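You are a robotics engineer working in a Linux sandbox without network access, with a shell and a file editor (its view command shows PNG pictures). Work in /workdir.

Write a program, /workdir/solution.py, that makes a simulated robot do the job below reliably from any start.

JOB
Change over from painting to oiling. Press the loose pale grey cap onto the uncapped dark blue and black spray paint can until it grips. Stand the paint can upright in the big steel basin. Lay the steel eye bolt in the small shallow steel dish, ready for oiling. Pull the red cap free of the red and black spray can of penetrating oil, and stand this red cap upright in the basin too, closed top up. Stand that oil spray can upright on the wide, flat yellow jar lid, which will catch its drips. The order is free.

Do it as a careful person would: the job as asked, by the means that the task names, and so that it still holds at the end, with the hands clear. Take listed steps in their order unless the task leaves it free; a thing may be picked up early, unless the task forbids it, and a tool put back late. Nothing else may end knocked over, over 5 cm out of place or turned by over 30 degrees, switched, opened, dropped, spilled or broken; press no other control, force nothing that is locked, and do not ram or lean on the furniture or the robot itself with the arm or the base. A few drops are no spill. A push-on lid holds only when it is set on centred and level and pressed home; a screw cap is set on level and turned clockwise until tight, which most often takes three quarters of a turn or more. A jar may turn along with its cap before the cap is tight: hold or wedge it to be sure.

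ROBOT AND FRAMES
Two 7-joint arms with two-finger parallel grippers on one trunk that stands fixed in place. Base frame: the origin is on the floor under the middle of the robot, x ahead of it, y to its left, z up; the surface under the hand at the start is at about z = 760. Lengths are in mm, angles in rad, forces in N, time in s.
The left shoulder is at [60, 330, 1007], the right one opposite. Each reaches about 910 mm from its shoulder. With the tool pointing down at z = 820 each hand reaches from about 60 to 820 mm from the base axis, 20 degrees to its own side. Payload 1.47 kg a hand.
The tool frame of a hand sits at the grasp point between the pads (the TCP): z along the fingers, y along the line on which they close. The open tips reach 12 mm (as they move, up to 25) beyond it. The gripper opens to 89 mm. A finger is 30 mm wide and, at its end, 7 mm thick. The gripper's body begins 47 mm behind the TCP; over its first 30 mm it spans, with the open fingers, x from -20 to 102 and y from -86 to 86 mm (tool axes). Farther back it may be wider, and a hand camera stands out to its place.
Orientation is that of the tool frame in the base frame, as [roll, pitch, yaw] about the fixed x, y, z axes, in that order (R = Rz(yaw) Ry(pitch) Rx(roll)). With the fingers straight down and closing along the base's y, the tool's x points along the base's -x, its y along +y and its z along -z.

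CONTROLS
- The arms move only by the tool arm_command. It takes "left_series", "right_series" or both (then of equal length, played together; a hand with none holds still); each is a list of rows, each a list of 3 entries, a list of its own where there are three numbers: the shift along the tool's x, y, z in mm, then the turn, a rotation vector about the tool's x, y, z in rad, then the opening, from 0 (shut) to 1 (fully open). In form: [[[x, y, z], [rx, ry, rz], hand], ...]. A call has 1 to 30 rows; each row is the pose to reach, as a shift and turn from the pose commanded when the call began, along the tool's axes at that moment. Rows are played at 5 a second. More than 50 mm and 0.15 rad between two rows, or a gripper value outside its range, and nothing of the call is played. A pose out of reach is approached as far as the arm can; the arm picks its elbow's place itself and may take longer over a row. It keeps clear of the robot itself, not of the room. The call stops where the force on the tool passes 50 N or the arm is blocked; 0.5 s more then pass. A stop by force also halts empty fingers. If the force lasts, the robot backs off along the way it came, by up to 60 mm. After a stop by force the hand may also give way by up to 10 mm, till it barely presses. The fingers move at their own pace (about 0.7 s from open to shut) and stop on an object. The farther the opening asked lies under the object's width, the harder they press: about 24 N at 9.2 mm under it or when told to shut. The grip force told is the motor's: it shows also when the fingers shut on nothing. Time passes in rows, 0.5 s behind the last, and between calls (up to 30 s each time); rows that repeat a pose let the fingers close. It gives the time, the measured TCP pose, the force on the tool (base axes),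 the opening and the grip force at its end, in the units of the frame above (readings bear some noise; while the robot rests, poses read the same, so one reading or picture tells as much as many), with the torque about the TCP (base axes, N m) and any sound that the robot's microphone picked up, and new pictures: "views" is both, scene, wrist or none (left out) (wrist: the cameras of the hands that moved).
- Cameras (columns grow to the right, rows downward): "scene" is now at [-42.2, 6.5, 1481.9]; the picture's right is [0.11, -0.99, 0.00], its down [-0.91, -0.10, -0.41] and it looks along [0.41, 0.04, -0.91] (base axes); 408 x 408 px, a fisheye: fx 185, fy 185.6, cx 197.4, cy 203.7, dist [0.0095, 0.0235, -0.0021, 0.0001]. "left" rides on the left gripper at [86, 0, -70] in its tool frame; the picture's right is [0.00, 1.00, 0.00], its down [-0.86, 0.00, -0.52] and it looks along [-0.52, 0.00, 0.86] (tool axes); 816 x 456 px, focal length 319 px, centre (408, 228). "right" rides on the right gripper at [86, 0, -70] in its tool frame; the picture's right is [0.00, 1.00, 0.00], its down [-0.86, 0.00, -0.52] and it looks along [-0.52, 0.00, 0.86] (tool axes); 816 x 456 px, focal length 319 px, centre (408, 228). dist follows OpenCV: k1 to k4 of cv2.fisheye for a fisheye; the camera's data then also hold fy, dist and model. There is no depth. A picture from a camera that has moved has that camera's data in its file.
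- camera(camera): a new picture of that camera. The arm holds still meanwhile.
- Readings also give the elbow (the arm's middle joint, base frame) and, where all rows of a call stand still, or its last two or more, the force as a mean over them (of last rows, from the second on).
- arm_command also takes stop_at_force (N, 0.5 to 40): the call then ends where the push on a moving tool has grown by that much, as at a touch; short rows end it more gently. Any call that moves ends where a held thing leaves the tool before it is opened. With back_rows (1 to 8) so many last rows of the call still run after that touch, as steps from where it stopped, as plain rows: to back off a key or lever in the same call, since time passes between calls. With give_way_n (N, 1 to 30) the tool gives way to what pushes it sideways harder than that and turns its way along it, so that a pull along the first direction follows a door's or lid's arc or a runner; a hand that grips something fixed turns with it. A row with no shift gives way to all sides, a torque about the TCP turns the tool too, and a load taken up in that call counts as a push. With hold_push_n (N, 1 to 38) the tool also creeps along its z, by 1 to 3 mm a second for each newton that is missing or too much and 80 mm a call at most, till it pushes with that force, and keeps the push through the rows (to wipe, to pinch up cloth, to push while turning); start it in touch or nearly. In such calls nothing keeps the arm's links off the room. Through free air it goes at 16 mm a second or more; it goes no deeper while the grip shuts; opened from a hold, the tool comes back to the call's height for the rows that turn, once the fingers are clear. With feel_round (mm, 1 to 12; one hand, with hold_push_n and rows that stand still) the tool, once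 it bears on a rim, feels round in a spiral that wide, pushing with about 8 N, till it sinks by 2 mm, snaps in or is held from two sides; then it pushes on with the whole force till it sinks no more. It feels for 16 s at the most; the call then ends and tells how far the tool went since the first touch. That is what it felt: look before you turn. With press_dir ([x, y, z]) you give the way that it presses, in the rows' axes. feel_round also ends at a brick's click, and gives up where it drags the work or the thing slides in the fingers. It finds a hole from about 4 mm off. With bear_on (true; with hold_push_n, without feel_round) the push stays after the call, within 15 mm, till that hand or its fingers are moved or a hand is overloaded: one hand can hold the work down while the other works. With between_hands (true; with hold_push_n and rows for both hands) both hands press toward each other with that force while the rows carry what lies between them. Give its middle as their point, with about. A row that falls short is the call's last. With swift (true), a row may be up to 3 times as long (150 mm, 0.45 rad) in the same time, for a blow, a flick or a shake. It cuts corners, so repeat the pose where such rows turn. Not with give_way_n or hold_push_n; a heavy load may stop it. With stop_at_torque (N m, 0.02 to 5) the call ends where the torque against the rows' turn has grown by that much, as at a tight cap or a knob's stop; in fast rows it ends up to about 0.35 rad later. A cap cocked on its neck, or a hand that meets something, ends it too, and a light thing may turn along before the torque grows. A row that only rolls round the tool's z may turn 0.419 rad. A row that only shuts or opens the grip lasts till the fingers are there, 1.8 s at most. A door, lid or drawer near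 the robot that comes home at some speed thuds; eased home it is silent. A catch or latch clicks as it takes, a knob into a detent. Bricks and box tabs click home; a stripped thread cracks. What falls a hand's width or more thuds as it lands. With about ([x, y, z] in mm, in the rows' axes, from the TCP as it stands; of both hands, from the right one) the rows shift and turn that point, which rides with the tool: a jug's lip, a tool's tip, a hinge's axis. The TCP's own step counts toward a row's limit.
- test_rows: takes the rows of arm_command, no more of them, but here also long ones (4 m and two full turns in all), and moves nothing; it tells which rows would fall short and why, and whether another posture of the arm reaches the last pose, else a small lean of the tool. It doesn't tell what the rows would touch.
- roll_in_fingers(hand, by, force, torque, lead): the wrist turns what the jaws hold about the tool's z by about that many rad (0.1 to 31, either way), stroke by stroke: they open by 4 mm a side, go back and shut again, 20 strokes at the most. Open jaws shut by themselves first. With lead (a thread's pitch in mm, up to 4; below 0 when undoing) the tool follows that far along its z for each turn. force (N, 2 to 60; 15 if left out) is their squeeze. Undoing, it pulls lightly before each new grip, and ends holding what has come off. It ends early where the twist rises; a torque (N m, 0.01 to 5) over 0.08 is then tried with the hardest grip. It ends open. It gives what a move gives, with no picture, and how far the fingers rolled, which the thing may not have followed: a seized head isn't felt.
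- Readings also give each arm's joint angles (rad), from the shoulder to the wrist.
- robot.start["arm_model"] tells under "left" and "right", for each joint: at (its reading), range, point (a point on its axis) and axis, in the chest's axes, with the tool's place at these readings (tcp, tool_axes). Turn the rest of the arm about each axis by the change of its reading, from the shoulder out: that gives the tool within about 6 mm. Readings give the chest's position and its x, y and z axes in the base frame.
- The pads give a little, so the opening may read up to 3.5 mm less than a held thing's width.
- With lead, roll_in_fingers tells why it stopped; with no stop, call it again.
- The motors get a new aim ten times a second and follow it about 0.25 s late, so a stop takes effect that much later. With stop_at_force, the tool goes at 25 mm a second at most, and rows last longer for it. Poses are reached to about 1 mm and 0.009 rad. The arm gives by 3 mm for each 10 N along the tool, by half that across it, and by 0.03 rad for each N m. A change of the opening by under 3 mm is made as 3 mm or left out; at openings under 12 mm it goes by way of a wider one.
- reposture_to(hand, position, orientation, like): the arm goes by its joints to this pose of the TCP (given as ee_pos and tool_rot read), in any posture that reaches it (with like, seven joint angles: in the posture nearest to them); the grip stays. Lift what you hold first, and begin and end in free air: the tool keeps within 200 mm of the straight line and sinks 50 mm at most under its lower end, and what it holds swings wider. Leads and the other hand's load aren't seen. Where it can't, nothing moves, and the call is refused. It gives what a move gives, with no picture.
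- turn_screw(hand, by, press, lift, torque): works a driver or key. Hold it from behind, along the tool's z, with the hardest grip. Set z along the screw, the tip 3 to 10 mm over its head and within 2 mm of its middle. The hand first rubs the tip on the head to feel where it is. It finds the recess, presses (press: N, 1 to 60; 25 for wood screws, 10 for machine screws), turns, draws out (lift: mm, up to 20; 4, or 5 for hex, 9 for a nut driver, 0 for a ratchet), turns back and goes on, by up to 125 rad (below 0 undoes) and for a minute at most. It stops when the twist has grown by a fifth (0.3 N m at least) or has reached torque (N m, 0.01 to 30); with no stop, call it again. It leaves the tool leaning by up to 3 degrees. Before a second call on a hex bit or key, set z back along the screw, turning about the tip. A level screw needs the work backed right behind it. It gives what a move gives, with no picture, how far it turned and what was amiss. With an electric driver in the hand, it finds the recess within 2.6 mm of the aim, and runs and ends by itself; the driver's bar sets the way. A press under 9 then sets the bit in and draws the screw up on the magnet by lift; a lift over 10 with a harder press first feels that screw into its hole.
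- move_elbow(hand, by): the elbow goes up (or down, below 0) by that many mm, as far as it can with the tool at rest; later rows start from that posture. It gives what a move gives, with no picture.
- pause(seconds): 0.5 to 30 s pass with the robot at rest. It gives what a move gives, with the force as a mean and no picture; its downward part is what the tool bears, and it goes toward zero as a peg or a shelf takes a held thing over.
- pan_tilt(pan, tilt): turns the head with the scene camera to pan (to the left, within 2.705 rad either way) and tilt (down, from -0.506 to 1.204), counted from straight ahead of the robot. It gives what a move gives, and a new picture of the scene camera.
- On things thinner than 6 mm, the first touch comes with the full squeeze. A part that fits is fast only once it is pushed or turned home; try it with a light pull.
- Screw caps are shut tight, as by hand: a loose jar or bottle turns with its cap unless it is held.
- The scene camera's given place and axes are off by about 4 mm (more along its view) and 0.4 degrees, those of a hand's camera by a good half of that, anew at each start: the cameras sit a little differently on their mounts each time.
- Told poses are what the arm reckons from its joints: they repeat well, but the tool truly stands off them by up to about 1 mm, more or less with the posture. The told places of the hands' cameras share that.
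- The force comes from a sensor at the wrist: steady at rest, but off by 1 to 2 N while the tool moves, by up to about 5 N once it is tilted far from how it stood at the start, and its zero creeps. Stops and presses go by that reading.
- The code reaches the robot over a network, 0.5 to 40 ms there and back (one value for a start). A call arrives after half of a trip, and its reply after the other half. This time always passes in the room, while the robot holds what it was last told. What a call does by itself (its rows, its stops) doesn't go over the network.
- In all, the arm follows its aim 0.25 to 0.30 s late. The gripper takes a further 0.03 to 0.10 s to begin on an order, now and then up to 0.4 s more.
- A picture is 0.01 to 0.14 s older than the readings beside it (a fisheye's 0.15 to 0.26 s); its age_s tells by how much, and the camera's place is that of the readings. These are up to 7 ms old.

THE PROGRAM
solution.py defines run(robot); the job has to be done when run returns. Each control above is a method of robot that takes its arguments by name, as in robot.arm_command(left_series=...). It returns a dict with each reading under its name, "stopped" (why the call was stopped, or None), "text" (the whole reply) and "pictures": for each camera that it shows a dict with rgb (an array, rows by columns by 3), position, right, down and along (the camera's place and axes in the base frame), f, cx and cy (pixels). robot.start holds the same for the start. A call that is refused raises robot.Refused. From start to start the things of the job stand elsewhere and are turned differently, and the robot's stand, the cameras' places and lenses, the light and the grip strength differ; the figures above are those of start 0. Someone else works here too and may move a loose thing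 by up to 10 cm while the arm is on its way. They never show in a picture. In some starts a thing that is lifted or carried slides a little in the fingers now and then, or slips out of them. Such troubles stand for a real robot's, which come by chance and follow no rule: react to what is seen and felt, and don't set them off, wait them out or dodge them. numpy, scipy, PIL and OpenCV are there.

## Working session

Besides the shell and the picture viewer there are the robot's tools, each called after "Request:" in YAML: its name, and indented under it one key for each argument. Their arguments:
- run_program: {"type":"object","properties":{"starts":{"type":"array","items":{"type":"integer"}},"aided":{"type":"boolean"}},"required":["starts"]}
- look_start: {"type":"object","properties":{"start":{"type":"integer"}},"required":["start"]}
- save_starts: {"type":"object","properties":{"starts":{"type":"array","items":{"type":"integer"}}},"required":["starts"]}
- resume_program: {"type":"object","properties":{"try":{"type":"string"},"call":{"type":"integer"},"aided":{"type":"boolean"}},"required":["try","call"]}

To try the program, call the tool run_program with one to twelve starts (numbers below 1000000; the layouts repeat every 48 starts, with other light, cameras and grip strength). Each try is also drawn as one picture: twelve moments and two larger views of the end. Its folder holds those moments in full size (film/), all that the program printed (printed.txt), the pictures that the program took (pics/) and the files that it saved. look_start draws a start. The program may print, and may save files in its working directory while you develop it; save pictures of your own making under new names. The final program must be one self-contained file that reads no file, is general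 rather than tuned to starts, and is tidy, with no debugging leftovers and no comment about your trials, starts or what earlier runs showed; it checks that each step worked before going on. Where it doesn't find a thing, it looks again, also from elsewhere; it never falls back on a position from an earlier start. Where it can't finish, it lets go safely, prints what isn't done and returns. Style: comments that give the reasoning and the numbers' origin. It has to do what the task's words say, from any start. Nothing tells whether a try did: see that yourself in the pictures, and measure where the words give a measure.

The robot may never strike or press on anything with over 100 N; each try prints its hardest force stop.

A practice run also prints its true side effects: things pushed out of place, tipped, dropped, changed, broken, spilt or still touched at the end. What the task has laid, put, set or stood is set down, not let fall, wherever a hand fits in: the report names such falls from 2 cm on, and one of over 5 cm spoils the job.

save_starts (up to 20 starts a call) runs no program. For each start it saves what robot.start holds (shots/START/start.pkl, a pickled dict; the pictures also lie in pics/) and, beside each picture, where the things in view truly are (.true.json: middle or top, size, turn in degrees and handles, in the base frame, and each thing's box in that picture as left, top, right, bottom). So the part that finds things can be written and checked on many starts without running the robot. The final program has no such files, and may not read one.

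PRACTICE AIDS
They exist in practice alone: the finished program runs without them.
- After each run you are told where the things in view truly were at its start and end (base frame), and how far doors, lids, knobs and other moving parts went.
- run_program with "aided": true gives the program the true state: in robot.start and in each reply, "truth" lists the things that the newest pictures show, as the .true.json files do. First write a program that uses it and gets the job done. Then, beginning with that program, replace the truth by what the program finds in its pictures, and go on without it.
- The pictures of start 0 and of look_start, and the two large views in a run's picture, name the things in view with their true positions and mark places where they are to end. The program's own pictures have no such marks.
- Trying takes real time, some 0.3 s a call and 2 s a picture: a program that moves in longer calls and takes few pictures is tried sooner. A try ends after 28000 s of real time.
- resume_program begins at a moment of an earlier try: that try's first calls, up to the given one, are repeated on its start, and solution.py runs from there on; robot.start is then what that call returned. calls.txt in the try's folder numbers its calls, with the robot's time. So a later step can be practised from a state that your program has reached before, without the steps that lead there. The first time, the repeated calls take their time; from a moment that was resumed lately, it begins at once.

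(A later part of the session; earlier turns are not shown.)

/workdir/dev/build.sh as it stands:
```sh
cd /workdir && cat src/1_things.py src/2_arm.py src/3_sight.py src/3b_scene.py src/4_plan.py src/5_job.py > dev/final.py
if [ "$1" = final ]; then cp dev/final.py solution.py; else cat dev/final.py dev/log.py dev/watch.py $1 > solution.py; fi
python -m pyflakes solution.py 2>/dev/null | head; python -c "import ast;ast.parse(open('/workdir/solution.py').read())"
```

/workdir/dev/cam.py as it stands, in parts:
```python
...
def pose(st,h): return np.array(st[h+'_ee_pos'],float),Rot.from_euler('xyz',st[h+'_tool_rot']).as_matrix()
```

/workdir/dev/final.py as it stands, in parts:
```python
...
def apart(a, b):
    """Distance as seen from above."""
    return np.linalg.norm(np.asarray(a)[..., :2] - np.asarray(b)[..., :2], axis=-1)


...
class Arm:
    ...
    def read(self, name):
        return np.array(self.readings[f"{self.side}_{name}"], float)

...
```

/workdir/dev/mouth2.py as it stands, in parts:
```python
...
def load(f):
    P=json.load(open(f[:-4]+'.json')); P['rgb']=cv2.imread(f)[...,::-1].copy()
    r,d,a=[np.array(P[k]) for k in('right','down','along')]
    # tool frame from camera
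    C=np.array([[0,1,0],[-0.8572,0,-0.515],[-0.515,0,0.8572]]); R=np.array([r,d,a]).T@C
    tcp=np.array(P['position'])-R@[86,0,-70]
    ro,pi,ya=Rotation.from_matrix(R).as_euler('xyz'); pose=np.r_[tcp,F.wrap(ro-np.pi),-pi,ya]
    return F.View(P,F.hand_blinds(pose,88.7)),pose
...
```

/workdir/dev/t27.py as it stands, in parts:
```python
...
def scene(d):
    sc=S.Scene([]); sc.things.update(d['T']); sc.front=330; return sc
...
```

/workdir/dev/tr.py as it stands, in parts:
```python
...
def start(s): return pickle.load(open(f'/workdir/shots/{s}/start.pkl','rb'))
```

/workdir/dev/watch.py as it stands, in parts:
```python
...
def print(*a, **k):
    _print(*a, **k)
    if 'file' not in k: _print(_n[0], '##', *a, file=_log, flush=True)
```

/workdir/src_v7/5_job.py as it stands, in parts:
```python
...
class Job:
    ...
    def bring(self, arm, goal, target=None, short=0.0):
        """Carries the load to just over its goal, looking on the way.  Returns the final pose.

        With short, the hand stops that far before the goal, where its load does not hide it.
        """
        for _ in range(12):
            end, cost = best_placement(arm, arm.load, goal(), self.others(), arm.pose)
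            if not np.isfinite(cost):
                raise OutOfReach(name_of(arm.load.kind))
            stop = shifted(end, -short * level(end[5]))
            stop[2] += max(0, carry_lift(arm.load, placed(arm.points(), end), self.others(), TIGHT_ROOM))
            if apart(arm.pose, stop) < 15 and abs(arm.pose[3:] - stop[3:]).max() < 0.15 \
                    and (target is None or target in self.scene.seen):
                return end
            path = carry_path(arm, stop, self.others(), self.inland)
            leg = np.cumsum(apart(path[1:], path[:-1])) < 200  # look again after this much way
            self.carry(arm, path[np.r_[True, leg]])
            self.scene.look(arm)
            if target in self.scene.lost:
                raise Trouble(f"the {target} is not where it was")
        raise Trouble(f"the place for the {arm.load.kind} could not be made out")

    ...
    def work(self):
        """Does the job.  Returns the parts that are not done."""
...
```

Request:
run_program:
  starts: [2013,2014,2015,2016,2017,2018,2019,2020,2021,2022,2023,2024]

```text
start 2013: the program ran to its end; ended at 235 s after 153 calls; force stops 0; side effects: none; picture: runs/068_start2013/film.png
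truly, at the start (base frame, mm): spray can middle [673.0, -155.0, 849.0], turned 103.0 degrees; steel basin middle [520.0, -330.0, 797.0], turned -90.0 degrees; eye bolt middle [457.0, 210.0, 764.0], turned -34.0 degrees; steel parts dish middle [489.0, 402.0, 781.0], turned 176.0 degrees; penetrating oil can middle [610.0, 2.0, 841.0], turned 57.0 degrees; lid middle [610.0, 2.0, 913.0], turned 57.0 degrees; yellow jar lid middle [630.0, 250.0, 768.0], turned -90.0 degrees; lid middle [450.0, -100.0, 786.0], turned -90.0 degrees
truly, at the end (base frame, mm): spray can middle [561.0, -319.0, 853.0], turned 85.0 degrees; steel basin middle [520.0, -330.0, 797.0], turned -90.0 degrees; eye bolt middle [490.0, 402.0, 778.0], turned 0.0 degrees; steel parts dish middle [489.0, 402.0, 781.0], turned 176.0 degrees; penetrating oil can middle [632.0, 250.0, 857.0], turned 72.0 degrees; lid middle [482.0, -340.0, 787.0], turned -13.0 degrees; yellow jar lid middle [630.0, 250.0, 768.0], turned -90.0 degrees; lid middle [561.0, -319.0, 937.0], turned -123.0 degrees; parts case latch middle [557.0, 716.0, 810.0], turned to -0.0 degrees (shut 0.0, open 90.0)
truly, parts that move: parts case latch turns from 0 (shut) to 90 (open) degrees: -0 at the start, -0 to -0 on the way, -0 at the end; top middle drawer unit drawer slides from 0 (shut) to 455 (open) mm: 0 at the start, 0 to 0 on the way, 0 at the end; green motor shaft turns from 0 (shut) to 360 (open) degrees: -0 at the start, -0 to -0 on the way, -0 at the end; second middle drawer unit drawer slides from 0 (shut) to 455 (open) mm: 0 at the start, 0 to 0 on the way, 0 at the end; blue pliers handle turns from 0 (shut) to 32 (open) degrees: 0 at the start, 0 to 0 on the way, 0 at the end; red pliers handle turns from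 0 (shut) to 32 (open) degrees: -0 at the start, -0 to -0 on the way, -0 at the end; third middle drawer unit drawer slides from 0 (shut) to 455 (open) mm: 0 at the start, 0 to 0 on the way, 0 at the end; top left drawer unit drawer slides from 0 (shut) to 455 (open) mm: 0 at the start, 0 to 0 on the way, 0 at the end
Next: pull the red cap off the oil can
Next: stand the oil can on the yellow lid
Next: set the grey cap on the paint can
Next: stand the paint can in the basin
Next: lay the eye bolt in the dish
The job is done.

start 2014: the program ran to its end; ended at 246 s after 161 calls; force stops 0; side effects: none; picture: runs/068_start2014/film.png
truly, at the start (base frame, mm): spray can middle [535.0, -2.0, 849.0], turned -55.0 degrees; steel basin middle [570.0, -330.0, 797.0], turned -90.0 degrees; eye bolt middle [665.0, 29.0, 764.0], turned -1.0 degrees; steel parts dish middle [530.0, 494.0, 781.0], turned -6.0 degrees; penetrating oil can middle [650.0, 100.0, 841.0], turned -90.0 degrees; lid middle [650.0, 100.0, 913.0], turned -90.0 degrees; yellow jar lid middle [680.0, 250.0, 768.0], turned -90.0 degrees; lid middle [500.0, -100.0, 786.0], turned -90.0 degrees
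truly, at the end (base frame, mm): spray can middle [529.0, -330.0, 853.0], turned -88.0 degrees; steel basin middle [570.0, -330.0, 797.0], turned -90.0 degrees; eye bolt middle [532.0, 495.0, 778.0], turned 15.0 degrees; steel parts dish middle [530.0, 494.0, 781.0], turned -6.0 degrees; penetrating oil can middle [682.0, 250.0, 857.0], turned -90.0 degrees; lid middle [610.0, -328.0, 787.0], turned -175.0 degrees; yellow jar lid middle [680.0, 250.0, 768.0], turned -90.0 degrees; lid middle [529.0, -330.0, 937.0], turned -123.0 degrees; parts case latch middle [607.0, 716.0, 810.0], turned to -0.0 degrees (shut 0.0, open 90.0)
truly, parts that move: parts case latch turns from 0 (shut) to 90 (open) degrees: -0 at the start, -0 to -0 on the way, -0 at the end; top middle drawer unit drawer slides from 0 (shut) to 455 (open) mm: 0 at the start, 0 to 0 on the way, 0 at the end; second middle drawer unit drawer slides from 0 (shut) to 455 (open) mm: 0 at the start, 0 to 0 on the way, 0 at the end; green motor shaft turns from 0 (shut) to 360 (open) degrees: -0 at the start, -0 to -0 on the way, -0 at the end; blue pliers handle turns from 0 (shut) to 32 (open) degrees: 0 at the start, 0 to 0 on the way, 0 at the end; red pliers handle turns from 0 (shut) to 32 (open) degrees: -0 at the start, -0 to -0 on the way, -0 at the end; third middle drawer unit drawer slides from 0 (shut) to 455 (open) mm: 0 at the start, 0 to 0 on the way, 0 at the end; top left drawer unit drawer slides from 0 (shut) to 455 (open) mm: 0 at the start, 0 to 0 on the way, 0 at the end
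Next: pull the red cap off the oil can
Next: stand the oil can on the yellow lid
Next: set the grey cap on the paint can
Next: stand the paint can in the basin
Next: lay the eye bolt in the dish
The job is done.

start 2015: the program ran to its end; ended at 289 s after 181 calls; force stops 0; side effects: none; picture: runs/068_start2015/film.png
truly, at the start (base frame, mm): spray can middle [612.0, 3.0, 849.0], turned -108.0 degrees; steel basin middle [570.0, -280.0, 797.0], turned -90.0 degrees; eye bolt middle [504.0, 192.0, 764.0], turned 110.0 degrees; steel parts dish middle [504.0, 428.0, 781.0], turned 70.0 degrees; penetrating oil can middle [715.0, 38.0, 841.0], turned -5.0 degrees; lid middle [715.0, 38.0, 913.0], turned -5.0 degrees; yellow jar lid middle [680.0, 300.0, 768.0], turned -90.0 degrees; lid middle [500.0, -50.0, 786.0], turned -90.0 degrees
truly, at the end (base frame, mm): spray can middle [608.0, -269.0, 853.0], turned -122.0 degrees; steel basin middle [570.0, -280.0, 797.0], turned -90.0 degrees; eye bolt middle [504.0, 429.0, 778.0], turned -166.0 degrees; steel parts dish middle [504.0, 428.0, 781.0], turned 70.0 degrees; penetrating oil can middle [681.0, 300.0, 857.0], turned 1.0 degrees; lid middle [533.0, -294.0, 787.0], turned -109.0 degrees; yellow jar lid middle [680.0, 300.0, 768.0], turned -90.0 degrees; lid middle [608.0, -269.0, 937.0], turned -89.0 degrees
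truly, parts that move: top middle drawer unit drawer slides from 0 (shut) to 455 (open) mm: 0 at the start, 0 to 0 on the way, 0 at the end; blue pliers handle turns from 0 (shut) to 32 (open) degrees: 0 at the start, 0 to 0 on the way, 0 at the end; second middle drawer unit drawer slides from 0 (shut) to 455 (open) mm: 0 at the start, 0 to 0 on the way, 0 at the end; red pliers handle turns from 0 (shut) to 32 (open) degrees: -0 at the start, -0 to -0 on the way, -0 at the end; third middle drawer unit drawer slides from 0 (shut) to 455 (open) mm: 0 at the start, 0 to 0 on the way, 0 at the end; top left drawer unit drawer slides from 0 (shut) to 455 (open) mm: 0 at the start, 0 to 0 on the way, 0 at the end; parts case lid turns from 0 (shut) to 115 (open) degrees: -0 at the start, -0 to -0 on the way, -0 at the end; second left drawer unit drawer slides from 0 (shut) to 455 (open) mm: 0 at the start, 0 to 0 on the way, 0 at the end
Next: pull the red cap off the oil can
Next: pull the red cap off the oil can
Next: stand the oil can on the yellow lid
Next: set the grey cap on the paint can
Next: stand the paint can in the basin
Next: lay the eye bolt in the dish
The job is done.

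start 2016: the program ran to its end; ended at 258 s after 159 calls; force stops 0; side effects: none; picture: runs/068_start2016/film.png
truly, at the start (base frame, mm): spray can middle [688.0, 6.0, 849.0], turned -165.0 degrees; steel basin middle [520.0, -280.0, 797.0], turned -90.0 degrees; eye bolt middle [527.0, 45.0, 764.0], turned 80.0 degrees; steel parts dish middle [426.0, 524.0, 781.0], turned 21.0 degrees; penetrating oil can middle [690.0, 126.0, 841.0], turned 79.0 degrees; lid middle [690.0, 126.0, 913.0], turned 79.0 degrees; yellow jar lid middle [630.0, 300.0, 768.0], turned -90.0 degrees; lid middle [450.0, -50.0, 786.0], turned -90.0 degrees
truly, at the end (base frame, mm): spray can middle [486.0, -261.0, 853.0], turned 179.0 degrees; steel basin middle [520.0, -280.0, 797.0], turned -90.0 degrees; eye bolt middle [427.0, 526.0, 778.0], turned 30.0 degrees; steel parts dish middle [426.0, 524.0, 781.0], turned 21.0 degrees; penetrating oil can middle [631.0, 302.0, 857.0], turned 94.0 degrees; lid middle [557.0, -282.0, 787.0], turned 30.0 degrees; yellow jar lid middle [630.0, 300.0, 768.0], turned -90.0 degrees; lid middle [486.0, -261.0, 937.0], turned -109.0 degrees; parts case latch middle [557.0, 766.0, 810.0], turned to -0.0 degrees (shut 0.0, open 90.0)
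truly, parts that move: parts case latch turns from 0 (shut) to 90 (open) degrees: -0 at the start, -0 to -0 on the way, -0 at the end; top middle drawer unit drawer slides from 0 (shut) to 455 (open) mm: 0 at the start, 0 to 0 on the way, 0 at the end; green motor shaft turns from 0 (shut) to 360 (open) degrees: -0 at the start, -0 to -0 on the way, -0 at the end; second middle drawer unit drawer slides from 0 (shut) to 455 (open) mm: 0 at the start, 0 to 0 on the way, 0 at the end; blue pliers handle turns from 0 (shut) to 32 (open) degrees: 0 at the start, 0 to 0 on the way, 0 at the end; red pliers handle turns from 0 (shut) to 32 (open) degrees: -0 at the start, -0 to -0 on the way, -0 at the end; third middle drawer unit drawer slides from 0 (shut) to 455 (open) mm: 0 at the start, 0 to 0 on the way, 0 at the end; top left drawer unit drawer slides from 0 (shut) to 455 (open) mm: 0 at the start, 0 to 0 on the way, 0 at the end
Next: pull the red cap off the oil can
Next: stand the oil can on the yellow lid
Next: set the grey cap on the paint can
Next: stand the paint can in the basin
Next: lay the eye bolt in the dish
The job is done.

start 2017: the program ran to its end; ended at 244 s after 155 calls; force stops 0; side effects: none; picture: runs/068_start2017/film.png
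truly, at the start (base frame, mm): spray can middle [674.0, -56.0, 849.0], turned -114.0 degrees; steel basin middle [520.0, -280.0, 797.0], turned -90.0 degrees; eye bolt middle [533.0, 160.0, 764.0], turned 169.0 degrees; steel parts dish middle [468.0, 502.0, 781.0], turned -143.0 degrees; penetrating oil can middle [630.0, 65.0, 841.0], turned -121.0 degrees; lid middle [630.0, 65.0, 913.0], turned -121.0 degrees; yellow jar lid middle [630.0, 300.0, 768.0], turned -90.0 degrees; lid middle [450.0, -50.0, 786.0], turned -90.0 degrees
truly, at the end (base frame, mm): spray can middle [484.0, -263.0, 853.0], turned -130.0 degrees; steel basin middle [520.0, -280.0, 797.0], turned -90.0 degrees; eye bolt middle [469.0, 502.0, 778.0], turned -165.0 degrees; steel parts dish middle [468.0, 502.0, 781.0], turned -143.0 degrees; penetrating oil can middle [632.0, 299.0, 857.0], turned -105.0 degrees; lid middle [560.0, -281.0, 787.0], turned 135.0 degrees; yellow jar lid middle [630.0, 300.0, 768.0], turned -90.0 degrees; lid middle [484.0, -263.0, 937.0], turned -107.0 degrees; parts case latch middle [557.0, 766.0, 810.0], turned to -0.0 degrees (shut 0.0, open 90.0)
truly, parts that move: parts case latch turns from 0 (shut) to 90 (open) degrees: -0 at the start, -0 to -0 on the way, -0 at the end; top middle drawer unit drawer slides from 0 (shut) to 455 (open) mm: 0 at the start, 0 to 0 on the way, 0 at the end; second middle drawer unit drawer slides from 0 (shut) to 455 (open) mm: 0 at the start, 0 to 0 on the way, 0 at the end; green motor shaft turns from 0 (shut) to 360 (open) degrees: -0 at the start, -0 to -0 on the way, -0 at the end; blue pliers handle turns from 0 (shut) to 32 (open) degrees: 0 at the start, 0 to 0 on the way, 0 at the end; red pliers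 handle turns from 0 (shut) to 32 (open) degrees: -0 at the start, -0 to -0 on the way, -0 at the end; third middle drawer unit drawer slides from 0 (shut) to 455 (open) mm: 0 at the start, 0 to 0 on the way, 0 at the end; top left drawer unit drawer slides from 0 (shut) to 455 (open) mm: 0 at the start, 0 to 0 on the way, 0 at the end
Next: pull the red cap off the oil can
Next: stand the oil can on the yellow lid
Next: set the grey cap on the paint can
Next: stand the paint can in the basin
Next: lay the eye bolt in the dish
The job is done.

start 2018: the program ran to its end; ended at 251 s after 158 calls; force stops 0; side effects: none; picture: runs/068_start2018/film.png
truly, at the start (base frame, mm): spray can middle [683.0, -12.0, 849.0], turned -43.0 degrees; steel basin middle [570.0, -230.0, 797.0], turned -90.0 degrees; eye bolt middle [484.0, 108.0, 764.0], turned -155.0 degrees; steel parts dish middle [508.0, 377.0, 781.0], turned -124.0 degrees; penetrating oil can middle [716.0, 97.0, 841.0], turned -113.0 degrees; lid middle [716.0, 97.0, 913.0], turned -113.0 degrees; yellow jar lid middle [680.0, 350.0, 768.0], turned -90.0 degrees; lid middle [500.0, 0.0, 786.0], turned -90.0 degrees
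truly, at the end (base frame, mm): spray can middle [535.0, -210.0, 853.0], turned -59.0 degrees; steel basin middle [570.0, -230.0, 797.0], turned -90.0 degrees; eye bolt middle [507.0, 376.0, 778.0], turned -165.0 degrees; steel parts dish middle [508.0, 377.0, 781.0], turned -124.0 degrees; penetrating oil can middle [682.0, 351.0, 857.0], turned -82.0 degrees; lid middle [608.0, -232.0, 787.0], turned -158.0 degrees; yellow jar lid middle [680.0, 350.0, 768.0], turned -90.0 degrees; lid middle [535.0, -210.0, 937.0], turned -105.0 degrees
truly, parts that move: top middle drawer unit drawer slides from 0 (shut) to 455 (open) mm: 0 at the start, 0 to 0 on the way, 0 at the end; green motor shaft turns from 0 (shut) to 360 (open) degrees: -0 at the start, -0 to -0 on the way, -0 at the end; second middle drawer unit drawer slides from 0 (shut) to 455 (open) mm: 0 at the start, 0 to 0 on the way, 0 at the end; blue pliers handle turns from 0 (shut) to 32 (open) degrees: 0 at the start, 0 to 0 on the way, 0 at the end; red pliers handle turns from 0 (shut) to 32 (open) degrees: -0 at the start, -0 to -0 on the way, -0 at the end; third middle drawer unit drawer slides from 0 (shut) to 455 (open) mm: 0 at the start, 0 to 0 on the way, 0 at the end
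Next: pull the red cap off the oil can
Next: stand the oil can on the yellow lid
Next: set the grey cap on the paint can
Next: stand the paint can in the basin
Next: lay the eye bolt in the dish
The job is done.

start 2019: the program ran to its end; ended at 244 s after 155 calls; force stops 0; side effects: none; picture: runs/068_start2019/film.png
truly, at the start (base frame, mm): spray can middle [712.0, -92.0, 849.0], turned -150.0 degrees; steel basin middle [620.0, -280.0, 797.0], turned -90.0 degrees; eye bolt middle [599.0, 66.0, 764.0], turned 128.0 degrees; steel parts dish middle [550.0, 346.0, 781.0], turned 57.0 degrees; penetrating oil can middle [703.0, 57.0, 841.0], turned 96.0 degrees; lid middle [703.0, 57.0, 913.0], turned 96.0 degrees; yellow jar lid middle [730.0, 300.0, 768.0], turned -90.0 degrees; lid middle [550.0, -50.0, 786.0], turned -90.0 degrees
truly, at the end (base frame, mm): spray can middle [585.0, -260.0, 853.0], turned -150.0 degrees; steel basin middle [620.0, -280.0, 797.0], turned -90.0 degrees; eye bolt middle [551.0, 346.0, 778.0], turned -180.0 degrees; steel parts dish middle [550.0, 346.0, 781.0], turned 57.0 degrees; penetrating oil can middle [732.0, 301.0, 857.0], turned 120.0 degrees; lid middle [660.0, -281.0, 787.0], turned 11.0 degrees; yellow jar lid middle [730.0, 300.0, 768.0], turned -90.0 degrees; lid middle [585.0, -260.0, 937.0], turned -91.0 degrees
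truly, parts that move: top middle drawer unit drawer slides from 0 (shut) to 455 (open) mm: 0 at the start, 0 to 0 on the way, 0 at the end; second middle drawer unit drawer slides from 0 (shut) to 455 (open) mm: 0 at the start, 0 to 0 on the way, 0 at the end; blue pliers handle turns from 0 (shut) to 32 (open) degrees: 0 at the start, 0 to 0 on the way, 0 at the end; red pliers handle turns from 0 (shut) to 32 (open) degrees: -0 at the start, -0 to -0 on the way, -0 at the end; third middle drawer unit drawer slides from 0 (shut) to 455 (open) mm: 0 at the start, 0 to 0 on the way, 0 at the end; parts case latch turns from 0 (shut) to 90 (open) degrees: -0 at the start, -0 to -0 on the way, -0 at the end; top left drawer unit drawer slides from 0 (shut) to 455 (open) mm: 0 at the start, 0 to 0 on the way, 0 at the end
Next: pull the red cap off the oil can
Next: stand the oil can on the yellow lid
Next: set the grey cap on the paint can
Next: stand the paint can in the basin
Next: lay the eye bolt in the dish
The job is done.

start 2020: the program ran to its end; ended at 404 s after 259 calls; force stops 0; side effects: none; picture: runs/068_start2020/film.png
truly, at the start (base frame, mm): spray can middle [827.0, 92.0, 849.0], turned -1.0 degrees; steel basin middle [570.0, -280.0, 797.0], turned -90.0 degrees; eye bolt middle [484.0, 205.0, 764.0], turned -96.0 degrees; steel parts dish middle [539.0, 508.0, 781.0], turned 15.0 degrees; penetrating oil can middle [688.0, 8.0, 841.0], turned -144.0 degrees; lid middle [688.0, 8.0, 913.0], turned -144.0 degrees; yellow jar lid middle [680.0, 300.0, 768.0], turned -90.0 degrees; lid middle [500.0, -50.0, 786.0], turned -90.0 degrees
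truly, at the end (base frame, mm): spray can middle [537.0, -259.0, 853.0], turned -17.0 degrees; steel basin middle [570.0, -280.0, 797.0], turned -90.0 degrees; eye bolt middle [541.0, 508.0, 778.0], turned 15.0 degrees; steel parts dish middle [539.0, 508.0, 781.0], turned 15.0 degrees; penetrating oil can middle [682.0, 298.0, 857.0], turned -125.0 degrees; lid middle [611.0, -279.0, 787.0], turned 121.0 degrees; yellow jar lid middle [680.0, 300.0, 768.0], turned -90.0 degrees; lid middle [537.0, -259.0, 937.0], turned -132.0 degrees
truly, parts that move: top middle drawer unit drawer slides from 0 (shut) to 455 (open) mm: 0 at the start, 0 to 0 on the way, 0 at the end; green motor shaft turns from 0 (shut) to 360 (open) degrees: -0 at the start, -0 to -0 on the way, -0 at the end; second middle drawer unit drawer slides from 0 (shut) to 455 (open) mm: 0 at the start, 0 to 0 on the way, 0 at the end; blue pliers handle turns from 0 (shut) to 32 (open) degrees: 0 at the start, 0 to 0 on the way, 0 at the end; red pliers handle turns from 0 (shut) to 32 (open) degrees: -0 at the start, -0 to -0 on the way, -0 at the end; third middle drawer unit drawer slides from 0 (shut) to 455 (open) mm: 0 at the start, 0 to 0 on the way, 0 at the end; parts case latch turns from 0 (shut) to 90 (open) degrees: -0 at the start, -0 to -0 on the way, -0 at the end; top left drawer unit drawer slides from 0 (shut) to 455 (open) mm: 0 at the start, 0 to 0 on the way, 0 at the end
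Next: pull the red cap off the oil can
Next: stand the oil can on the yellow lid
Next: set the grey cap on the paint can
Next: stand the paint can in the basin
  the grey cap came off by itself
Next: set the grey cap on the paint can
Next: stand the paint can in the basin
  the place for the capped paint can could not be made out
Next: stand the paint can in the basin
Next: lay the eye bolt in the dish
The job is done.

start 2021: the program ran to its end; ended at 231 s after 153 calls; force stops 0; side effects: none; picture: runs/068_start2021/film.png
truly, at the start (base frame, mm): spray can middle [665.0, -98.0, 849.0], turned 149.0 degrees; steel basin middle [570.0, -280.0, 797.0], turned -90.0 degrees; eye bolt middle [517.0, 184.0, 764.0], turned 175.0 degrees; steel parts dish middle [481.0, 375.0, 781.0], turned 133.0 degrees; penetrating oil can middle [679.0, 64.0, 841.0], turned -112.0 degrees; lid middle [679.0, 64.0, 913.0], turned -112.0 degrees; yellow jar lid middle [680.0, 300.0, 768.0], turned -90.0 degrees; grease tin middle [560.0, -980.0, 776.0], turned -90.0 degrees; lid middle [500.0, -50.0, 786.0], turned -90.0 degrees
truly, at the end (base frame, mm): spray can middle [538.0, -263.0, 853.0], turned 150.0 degrees; steel basin middle [570.0, -280.0, 797.0], turned -90.0 degrees; eye bolt middle [483.0, 372.0, 778.0], turned 180.0 degrees; steel parts dish middle [481.0, 375.0, 781.0], turned 133.0 degrees; penetrating oil can middle [680.0, 298.0, 857.0], turned -87.0 degrees; lid middle [610.0, -278.0, 787.0], turned 164.0 degrees; yellow jar lid middle [680.0, 300.0, 768.0], turned -90.0 degrees; lid middle [538.0, -262.0, 937.0], turned -89.0 degrees
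truly, parts that move: top middle drawer unit drawer slides from 0 (shut) to 455 (open) mm: 0 at the start, 0 to 0 on the way, 0 at the end; green motor shaft turns from 0 (shut) to 360 (open) degrees: -0 at the start, -0 to -0 on the way, -0 at the end; second middle drawer unit drawer slides from 0 (shut) to 455 (open) mm: 0 at the start, 0 to 0 on the way, 0 at the end; blue pliers handle turns from 0 (shut) to 32 (open) degrees: 0 at the start, 0 to 0 on the way, 0 at the end; red pliers handle turns from 0 (shut) to 32 (open) degrees: -0 at the start, -0 to -0 on the way, -0 at the end; third middle drawer unit drawer slides from 0 (shut) to 455 (open) mm: 0 at the start, 0 to 0 on the way, 0 at the end; parts case latch turns from 0 (shut) to 90 (open) degrees: -0 at the start, -0 to -0 on the way, -0 at the end; top left drawer unit drawer slides from 0 (shut) to 455 (open) mm: 0 at the start, 0 to 0 on the way, 0 at the end
Next: pull the red cap off the oil can
Next: stand the oil can on the yellow lid
Next: set the grey cap on the paint can
Next: stand the paint can in the basin
Next: lay the eye bolt in the dish
The job is done.

start 2022: the program ran to its end; ended at 291 s after 191 calls; force stops 0; side effects: none; picture: runs/068_start2022/film.png
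truly, at the start (base frame, mm): spray can middle [674.0, 20.0, 849.0], turned 105.0 degrees; steel basin middle [620.0, -280.0, 797.0], turned -90.0 degrees; eye bolt middle [534.0, 214.0, 764.0], turned -6.0 degrees; steel parts dish middle [548.0, 357.0, 781.0], turned 57.0 degrees; penetrating oil can middle [749.0, 119.0, 841.0], turned 74.0 degrees; lid middle [749.0, 119.0, 913.0], turned 74.0 degrees; yellow jar lid middle [730.0, 300.0, 768.0], turned -90.0 degrees; lid middle [550.0, -50.0, 786.0], turned -90.0 degrees
truly, at the end (base frame, mm): spray can middle [645.0, -255.0, 853.0], turned 88.0 degrees; steel basin middle [620.0, -280.0, 797.0], turned -90.0 degrees; eye bolt middle [550.0, 356.0, 778.0], turned 0.0 degrees; steel parts dish middle [548.0, 357.0, 781.0], turned 57.0 degrees; penetrating oil can middle [732.0, 298.0, 857.0], turned 92.0 degrees; lid middle [593.0, -307.0, 787.0], turned 23.0 degrees; yellow jar lid middle [730.0, 300.0, 768.0], turned -90.0 degrees; lid middle [645.0, -255.0, 937.0], turned -107.0 degrees
truly, parts that move: top middle drawer unit drawer slides from 0 (shut) to 455 (open) mm: 0 at the start, 0 to 0 on the way, 0 at the end; second middle drawer unit drawer slides from 0 (shut) to 455 (open) mm: 0 at the start, 0 to 0 on the way, 0 at the end; blue pliers handle turns from 0 (shut) to 32 (open) degrees: 0 at the start, 0 to 0 on the way, 0 at the end; red pliers handle turns from 0 (shut) to 32 (open) degrees: -0 at the start, -0 to -0 on the way, -0 at the end; third middle drawer unit drawer slides from 0 (shut) to 455 (open) mm: 0 at the start, 0 to 0 on the way, 0 at the end; parts case latch turns from 0 (shut) to 90 (open) degrees: -0 at the start, -0 to -0 on the way, -0 at the end; top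 left drawer unit drawer slides from 0 (shut) to 455 (open) mm: 0 at the start, 0 to 0 on the way, 0 at the end
Next: pull the red cap off the oil can
  the capped oil can slipped from the fingers
Next: pull the red cap off the oil can
Next: pull the red cap off the oil can
Next: stand the oil can on the yellow lid
Next: set the grey cap on the paint can
Next: stand the paint can in the basin
Next: lay the eye bolt in the dish
The job is done.

start 2023: the program ran to its end; ended at 242 s after 156 calls; force stops 0; side effects: none; picture: runs/068_start2023/film.png
truly, at the start (base frame, mm): spray can middle [789.0, -145.0, 849.0], turned -100.0 degrees; steel basin middle [620.0, -330.0, 797.0], turned -90.0 degrees; eye bolt middle [513.0, 119.0, 764.0], turned 101.0 degrees; steel parts dish middle [519.0, 352.0, 781.0], turned -113.0 degrees; penetrating oil can middle [750.0, 57.0, 841.0], turned 30.0 degrees; lid middle [750.0, 57.0, 913.0], turned 30.0 degrees; yellow jar lid middle [730.0, 250.0, 768.0], turned -90.0 degrees; lid middle [550.0, -100.0, 786.0], turned -90.0 degrees
truly, at the end (base frame, mm): spray can middle [582.0, -338.0, 853.0], turned -116.0 degrees; steel basin middle [620.0, -330.0, 797.0], turned -90.0 degrees; eye bolt middle [521.0, 351.0, 778.0], turned 180.0 degrees; steel parts dish middle [519.0, 352.0, 781.0], turned -113.0 degrees; penetrating oil can middle [731.0, 251.0, 857.0], turned 30.0 degrees; lid middle [658.0, -322.0, 787.0], turned -10.0 degrees; yellow jar lid middle [730.0, 250.0, 768.0], turned -90.0 degrees; lid middle [582.0, -338.0, 937.0], turned -121.0 degrees
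truly, parts that move: parts case latch turns from 0 (shut) to 90 (open) degrees: -0 at the start, -0 to -0 on the way, -0 at the end; top middle drawer unit drawer slides from 0 (shut) to 455 (open) mm: 0 at the start, 0 to 0 on the way, 0 at the end; green motor shaft turns from 0 (shut) to 360 (open) degrees: -0 at the start, -0 to -0 on the way, -0 at the end; second middle drawer unit drawer slides from 0 (shut) to 455 (open) mm: 0 at the start, 0 to 0 on the way, 0 at the end; blue pliers handle turns from 0 (shut) to 32 (open) degrees: 0 at the start, 0 to 0 on the way, 0 at the end; red pliers handle turns from 0 (shut) to 32 (open) degrees: -0 at the start, -0 to -0 on the way, -0 at the end; third middle drawer unit drawer slides from 0 (shut) to 455 (open) mm: 0 at the start, 0 to 0 on the way, 0 at the end; top left drawer unit drawer slides from 0 (shut) to 455 (open) mm: 0 at the start, 0 to 0 on the way, 0 at the end
Next: pull the red cap off the oil can
Next: stand the oil can on the yellow lid
Next: set the grey cap on the paint can
Next: stand the paint can in the basin
Next: lay the eye bolt in the dish
The job is done.

start 2024: the program ran to its end; ended at 276 s after 180 calls; force stops 0; side effects: none; picture: runs/068_start2024/film.png
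truly, at the start (base frame, mm): spray can middle [708.0, -111.0, 849.0], turned 12.0 degrees; steel basin middle [570.0, -280.0, 797.0], turned -90.0 degrees; eye bolt middle [611.0, 39.0, 764.0], turned 179.0 degrees; steel parts dish middle [551.0, 542.0, 781.0], turned 95.0 degrees; penetrating oil can middle [755.0, 124.0, 841.0], turned 7.0 degrees; lid middle [755.0, 124.0, 913.0], turned 7.0 degrees; yellow jar lid middle [680.0, 300.0, 768.0], turned -90.0 degrees; lid middle [500.0, -50.0, 786.0], turned -90.0 degrees
truly, at the end (base frame, mm): spray can middle [607.0, -267.0, 853.0], turned 11.0 degrees; steel basin middle [570.0, -280.0, 797.0], turned -90.0 degrees; eye bolt middle [552.0, 542.0, 778.0], turned -165.0 degrees; steel parts dish middle [551.0, 542.0, 781.0], turned 95.0 degrees; penetrating oil can middle [683.0, 300.0, 857.0], turned 22.0 degrees; lid middle [530.0, -288.0, 787.0], turned -63.0 degrees; yellow jar lid middle [680.0, 300.0, 768.0], turned -90.0 degrees; lid middle [607.0, -267.0, 937.0], turned -93.0 degrees
truly, parts that move: top middle drawer unit drawer slides from 0 (shut) to 455 (open) mm: 0 at the start, 0 to 0 on the way, 0 at the end; second middle drawer unit drawer slides from 0 (shut) to 455 (open) mm: 0 at the start, 0 to 0 on the way, 0 at the end; blue pliers handle turns from 0 (shut) to 32 (open) degrees: 0 at the start, 0 to 0 on the way, 0 at the end; red pliers handle turns from 0 (shut) to 32 (open) degrees: -0 at the start, -0 to -0 on the way, -0 at the end; third middle drawer unit drawer slides from 0 (shut) to 455 (open) mm: 0 at the start, 0 to 0 on the way, 0 at the end; top left drawer unit drawer slides from 0 (shut) to 455 (open) mm: 0 at the start, 0 to 0 on the way, 0 at the end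; parts case lid turns from 0 (shut) to 115 (open) degrees: -0 at the start, -0 to -0 on the way, -0 at the end; second left drawer unit drawer slides from 0 (shut) to 455 (open) mm: 0 at the start, 0 to 0 on the way, 0 at the end
Next: pull the red cap off the oil can
Next: pull the red cap off the oil can
Next: stand the oil can on the yellow lid
Next: set the grey cap on the paint can
Next: stand the paint can in the basin
Next: lay the eye bolt in the dish
The job is done.
```

```bash
cd /workdir; sh dev/build.sh
```

```text
(no output)
```

Request:
run_program:
  starts: [2020]
  aided: true

```text
start 2020: the program ran to its end; ended at 262 s after 158 calls; force stops 0; side effects: none; picture: runs/069_start2020/film.png
truly, at the start (base frame, mm): spray can middle [827.0, 92.0, 849.0], turned -1.0 degrees; steel basin middle [570.0, -280.0, 797.0], turned -90.0 degrees; eye bolt middle [484.0, 205.0, 764.0], turned -96.0 degrees; steel parts dish middle [539.0, 508.0, 781.0], turned 15.0 degrees; penetrating oil can middle [688.0, 8.0, 841.0], turned -144.0 degrees; lid middle [688.0, 8.0, 913.0], turned -144.0 degrees; yellow jar lid middle [680.0, 300.0, 768.0], turned -90.0 degrees; lid middle [500.0, -50.0, 786.0], turned -90.0 degrees
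truly, at the end (base frame, mm): spray can middle [532.0, -260.0, 853.0], turned -32.0 degrees; steel basin middle [570.0, -280.0, 797.0], turned -90.0 degrees; eye bolt middle [539.0, 508.0, 778.0], turned 15.0 degrees; steel parts dish middle [539.0, 508.0, 781.0], turned 15.0 degrees; penetrating oil can middle [681.0, 299.0, 857.0], turned -125.0 degrees; lid middle [612.0, -279.0, 787.0], turned 121.0 degrees; yellow jar lid middle [680.0, 300.0, 768.0], turned -90.0 degrees; lid middle [532.0, -260.0, 937.0], turned -135.0 degrees
truly, parts that move: top middle drawer unit drawer slides from 0 (shut) to 455 (open) mm: 0 at the start, 0 to 0 on the way, 0 at the end; green motor shaft turns from 0 (shut) to 360 (open) degrees: -0 at the start, -0 to -0 on the way, -0 at the end; second middle drawer unit drawer slides from 0 (shut) to 455 (open) mm: 0 at the start, 0 to 0 on the way, 0 at the end; blue pliers handle turns from 0 (shut) to 32 (open) degrees: 0 at the start, 0 to 0 on the way, 0 at the end; red pliers handle turns from 0 (shut) to 32 (open) degrees: -0 at the start, -0 to -0 on the way, -0 at the end; third middle drawer unit drawer slides from 0 (shut) to 455 (open) mm: 0 at the start, 0 to 0 on the way, 0 at the end; parts case latch turns from 0 (shut) to 90 (open) degrees: -0 at the start, -0 to -0 on the way, -0 at the end; top left drawer unit drawer slides from 0 (shut) to 455 (open) mm: 0 at the start, 0 to 0 on the way, 0 at the end
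Next: pull the red cap off the oil can
Next: stand the oil can on the yellow lid
Next: set the grey cap on the paint can
Next: stand the paint can in the basin
Next: lay the eye bolt in the dish
The job is done.
```

```bash
cd /workdir; cp dev/final_v7.py solution.py; python - <<'E'
import json,glob,numpy as np,re
calls=[l.split() for l in open('runs/068_start2020/calls.txt')]
fs=sorted(glob.glob('runs/068_start2020/pics/*.json')); print(len(fs), fs[0], list(json.load(open(fs[5])).keys()))
cams=[c for c in calls if c[-1]=='camera']
fs=[f for f in fs if not f.split('/')[-1].startswith('000')]
print(len(cams),len(fs))
for c,f in list(zip(cams,fs))[27:]:
    d=json.load(open(f)); print(c[0],c[1],f.split('/')[-1],np.round(d['position']))
E
```

```text
83 runs/068_start2020/pics/000_left.json ['position', 'right', 'down', 'along', 'f', 'cx', 'cy', 'age_s']
80 80
91 151.8 111_left.json [ 760.  111. 1131.]
93 153.5 113_left.json [ 827.   93. 1131.]
100 165.6 121_left.json [ 758.  112. 1108.]
103 169.0 125_left.json [ 820.   94. 1125.]
105 170.2 127_left.json [ 836.   90. 1095.]
109 174.6 131_left.json [ 864.   82. 1043.]
116 186.8 139_left.json [651.  26. 935.]
118 189.2 142_left.json [586.  11. 935.]
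123 193.9 147_left.json [585.   9. 917.]
126 196.2 150_left.json [ 544.   32. 1000.]
128 199.4 153_left.json [ 545.   34. 1110.]
130 201.2 155_left.json [544.  33. 978.]
132 202.2 157_left.json [560.  26. 947.]
135 206.0 160_left.json [585.  10. 896.]
140 214.5 166_left.json [ 724.  106. 1062.]
142 217.1 168_left.json [ 780.   96. 1124.]
144 218.8 170_left.json [ 840.   60. 1123.]
152 231.9 179_left.json [ 797.   85. 1125.]
157 243.7 185_right.json [ 743.   45. 1110.]
159 245.5 187_right.json [ 768.   60. 1088.]
163 250.8 192_right.json [ 809.   83. 1050.]
167 262.5 196_right.json [ 690.  -65. 1072.]
169 274.1 199_right.json [ 569. -215. 1155.]
171 277.6 201_right.json [ 534. -259. 1145.]
173 279.1 203_right.json [ 534. -259. 1131.]
175 280.2 205_right.json [ 534. -259. 1131.]
177 281.3 207_right.json [ 534. -259. 1131.]
179 282.5 209_right.json [ 534. -259. 1131.]
181 283.6 211_right.json [ 534. -259. 1131.]
183 284.7 213_right.json [ 534. -259. 1131.]
185 285.9 215_right.json [ 534. -259. 1131.]
187 287.0 217_right.json [ 534. -259. 1131.]
189 288.2 219_right.json [ 534. -259. 1131.]
191 298.9 222_right.json [ 546.  -72. 1100.]
193 303.9 224_right.json [ 551.    0. 1071.]
199 310.1 230_right.json [ 550.    0. 1050.]
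202 313.0 233_right.json [ 487.  -35. 1112.]
207 326.3 239_right.json [ 570.   11. 1125.]
209 328.0 241_right.json [ 579.   18. 1091.]
212 332.5 244_right.json [ 598.   28. 1035.]
216 345.5 249_right.json [ 593. -169. 1138.]
218 349.4 251_right.json [ 592. -244. 1138.]
222 356.9 256_right.json [ 592. -245. 1039.]
225 359.1 259_right.json [ 560. -253. 1128.]
229 367.2 263_left.json [ 476.  112. 1067.]
231 368.5 265_left.json [477. 113. 951.]
233 369.4 267_left.json [476. 113. 917.]
242 382.2 277_left.json [597. 340. 920.]
244 385.1 279_left.json [631. 530. 922.]
248 390.4 283_left.json [631. 532. 871.]
251 392.6 286_left.json [630. 532. 966.]
253 395.8 289_left.json [ 531.  218. 1248.]
257 401.3 293_right.json [ 533. -220. 1247.]
```

```bash
cd /workdir; python - <<'E'
import cv2,numpy as np
p='runs/068_start2020/pics/'
ims=[cv2.resize(cv2.imread(p+n+'.png'),(544,304)) for n in ('131_left','139_left','142_left','147_left','201_right','205_right')]
cv2.imwrite('dev/m.png',np.vstack([np.hstack(ims[i:i+2]) for i in (0,2,4)]))
E
sed -n 106,126p runs/068_start2020/calls.txt | tr '\n' ';'
```

```text
106 171.0 s arm_command;107 171.8 s arm_command;108 174.6 s arm_command;109 174.6 s camera;110 175.9 s arm_command;111 177.0 s arm_command;112 179.2 s arm_command;113 180.0 s arm_command;114 185.2 s arm_command;115 186.8 s arm_command;116 186.8 s camera;117 189.1 s arm_command;118 189.2 s camera;119 190.2 s arm_command;120 191.0 s arm_command;121 192.8 s arm_command;122 193.8 s arm_command;123 193.9 s camera;124 194.9 s arm_command;125 196.2 s arm_command;126 196.2 s camera;
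```

View /workdir/dev/m.png

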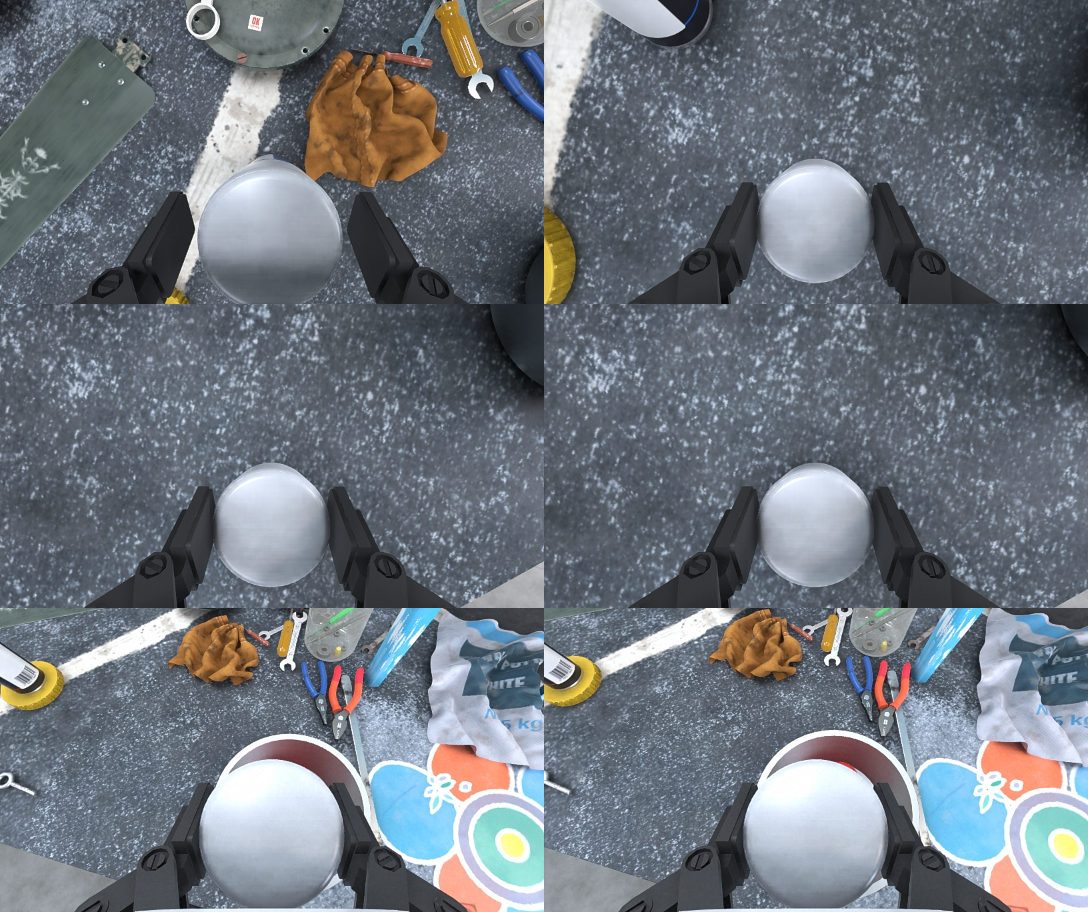

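```bash
cd /workdir; python - <<'E'
p='src/5_job.py'; s=open(p).read()
old='''            if apart(arm.pose, stop) < 15 and abs(arm.pose[3:] - stop[3:]).max() < 0.15 \\
                    and (target is None or target in self.scene.seen):
                return end
'''
new='''            if apart(arm.pose, stop) < 15 and abs(arm.pose[3:] - stop[3:]).max() < 0.15:
                if target is None or target in self.scene.seen:
                    return end
                short = max(short, 40)  # from no farther back than this the way on is sure to be clear
                continue
'''
assert old in s
s=s.replace(old,new)
s=s.replace('''        With short, the hand stops that far before the goal, where its load does not hide it.
''','''        With short, or if the load turns out to hide the target, the hand stops somewhat before the goal.
''')
open(p,'w').write(s)
E
cat > dev/scenG.py <<'E'

def run(robot):
    S = _pickle.load(open('/workdir/shots/4/start.pkl', 'rb'))
    for k in S:
        if k not in robot.start and k != 'pictures': robot.start[k] = S[k]
    j = Job(robot); j.cap_grips = True
    print(j.work())
E
sh dev/build.sh dev/scenG.py; sed -n 150,157p runs/068_start2020/calls.txt | tr '\n' ';'
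```

```text
150 230.5 s arm_command;151 231.9 s arm_command;152 231.9 s camera;153 234.8 s arm_command;154 238.1 s reposture_to;155 242.9 s arm_command;156 243.6 s arm_command;157 243.7 s camera;
```

Request:
resume_program:
  try: "068_start2020"
  call: 154

```text
start 2020: the program ran to its end; ended at 366 s after 73 calls; force stops 0; side effects: none; picture: runs/070_start2020/film.png
truly, at the start (base frame, mm): spray can middle [827.0, 92.0, 849.0], turned -1.0 degrees; steel basin middle [570.0, -280.0, 797.0], turned -90.0 degrees; eye bolt middle [484.0, 205.0, 764.0], turned -96.0 degrees; steel parts dish middle [539.0, 508.0, 781.0], turned 15.0 degrees; penetrating oil can middle [688.0, 8.0, 841.0], turned -144.0 degrees; lid middle [688.0, 8.0, 913.0], turned -144.0 degrees; yellow jar lid middle [680.0, 300.0, 768.0], turned -90.0 degrees; lid middle [500.0, -50.0, 786.0], turned -90.0 degrees
truly, at the end (base frame, mm): spray can middle [529.0, -291.0, 853.0], turned -17.0 degrees; steel basin middle [570.0, -280.0, 797.0], turned -90.0 degrees; eye bolt middle [542.0, 508.0, 778.0], turned 15.0 degrees; steel parts dish middle [539.0, 508.0, 781.0], turned 15.0 degrees; penetrating oil can middle [682.0, 298.0, 857.0], turned -125.0 degrees; lid middle [611.0, -279.0, 787.0], turned 121.0 degrees; yellow jar lid middle [680.0, 300.0, 768.0], turned -90.0 degrees; lid middle [529.0, -291.0, 937.0], turned -131.0 degrees
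truly, parts that move: top middle drawer unit drawer slides from 0 (shut) to 455 (open) mm: 0 at the start, 0 to 0 on the way, 0 at the end; green motor shaft turns from 0 (shut) to 360 (open) degrees: -0 at the start, -0 to -0 on the way, -0 at the end; second middle drawer unit drawer slides from 0 (shut) to 455 (open) mm: 0 at the start, 0 to 0 on the way, 0 at the end; blue pliers handle turns from 0 (shut) to 32 (open) degrees: 0 at the start, 0 to 0 on the way, 0 at the end; red pliers handle turns from 0 (shut) to 32 (open) degrees: -0 at the start, -0 to -0 on the way, -0 at the end; third middle drawer unit drawer slides from 0 (shut) to 455 (open) mm: 0 at the start, 0 to 0 on the way, 0 at the end; parts case latch turns from 0 (shut) to 90 (open) degrees: -0 at the start, -0 to -0 on the way, -0 at the end; top left drawer unit drawer slides from 0 (shut) to 455 (open) mm: 0 at the start, 0 to 0 on the way, 0 at the end
Next: stand the paint can in the basin
Next: lay the eye bolt in the dish
[]
```

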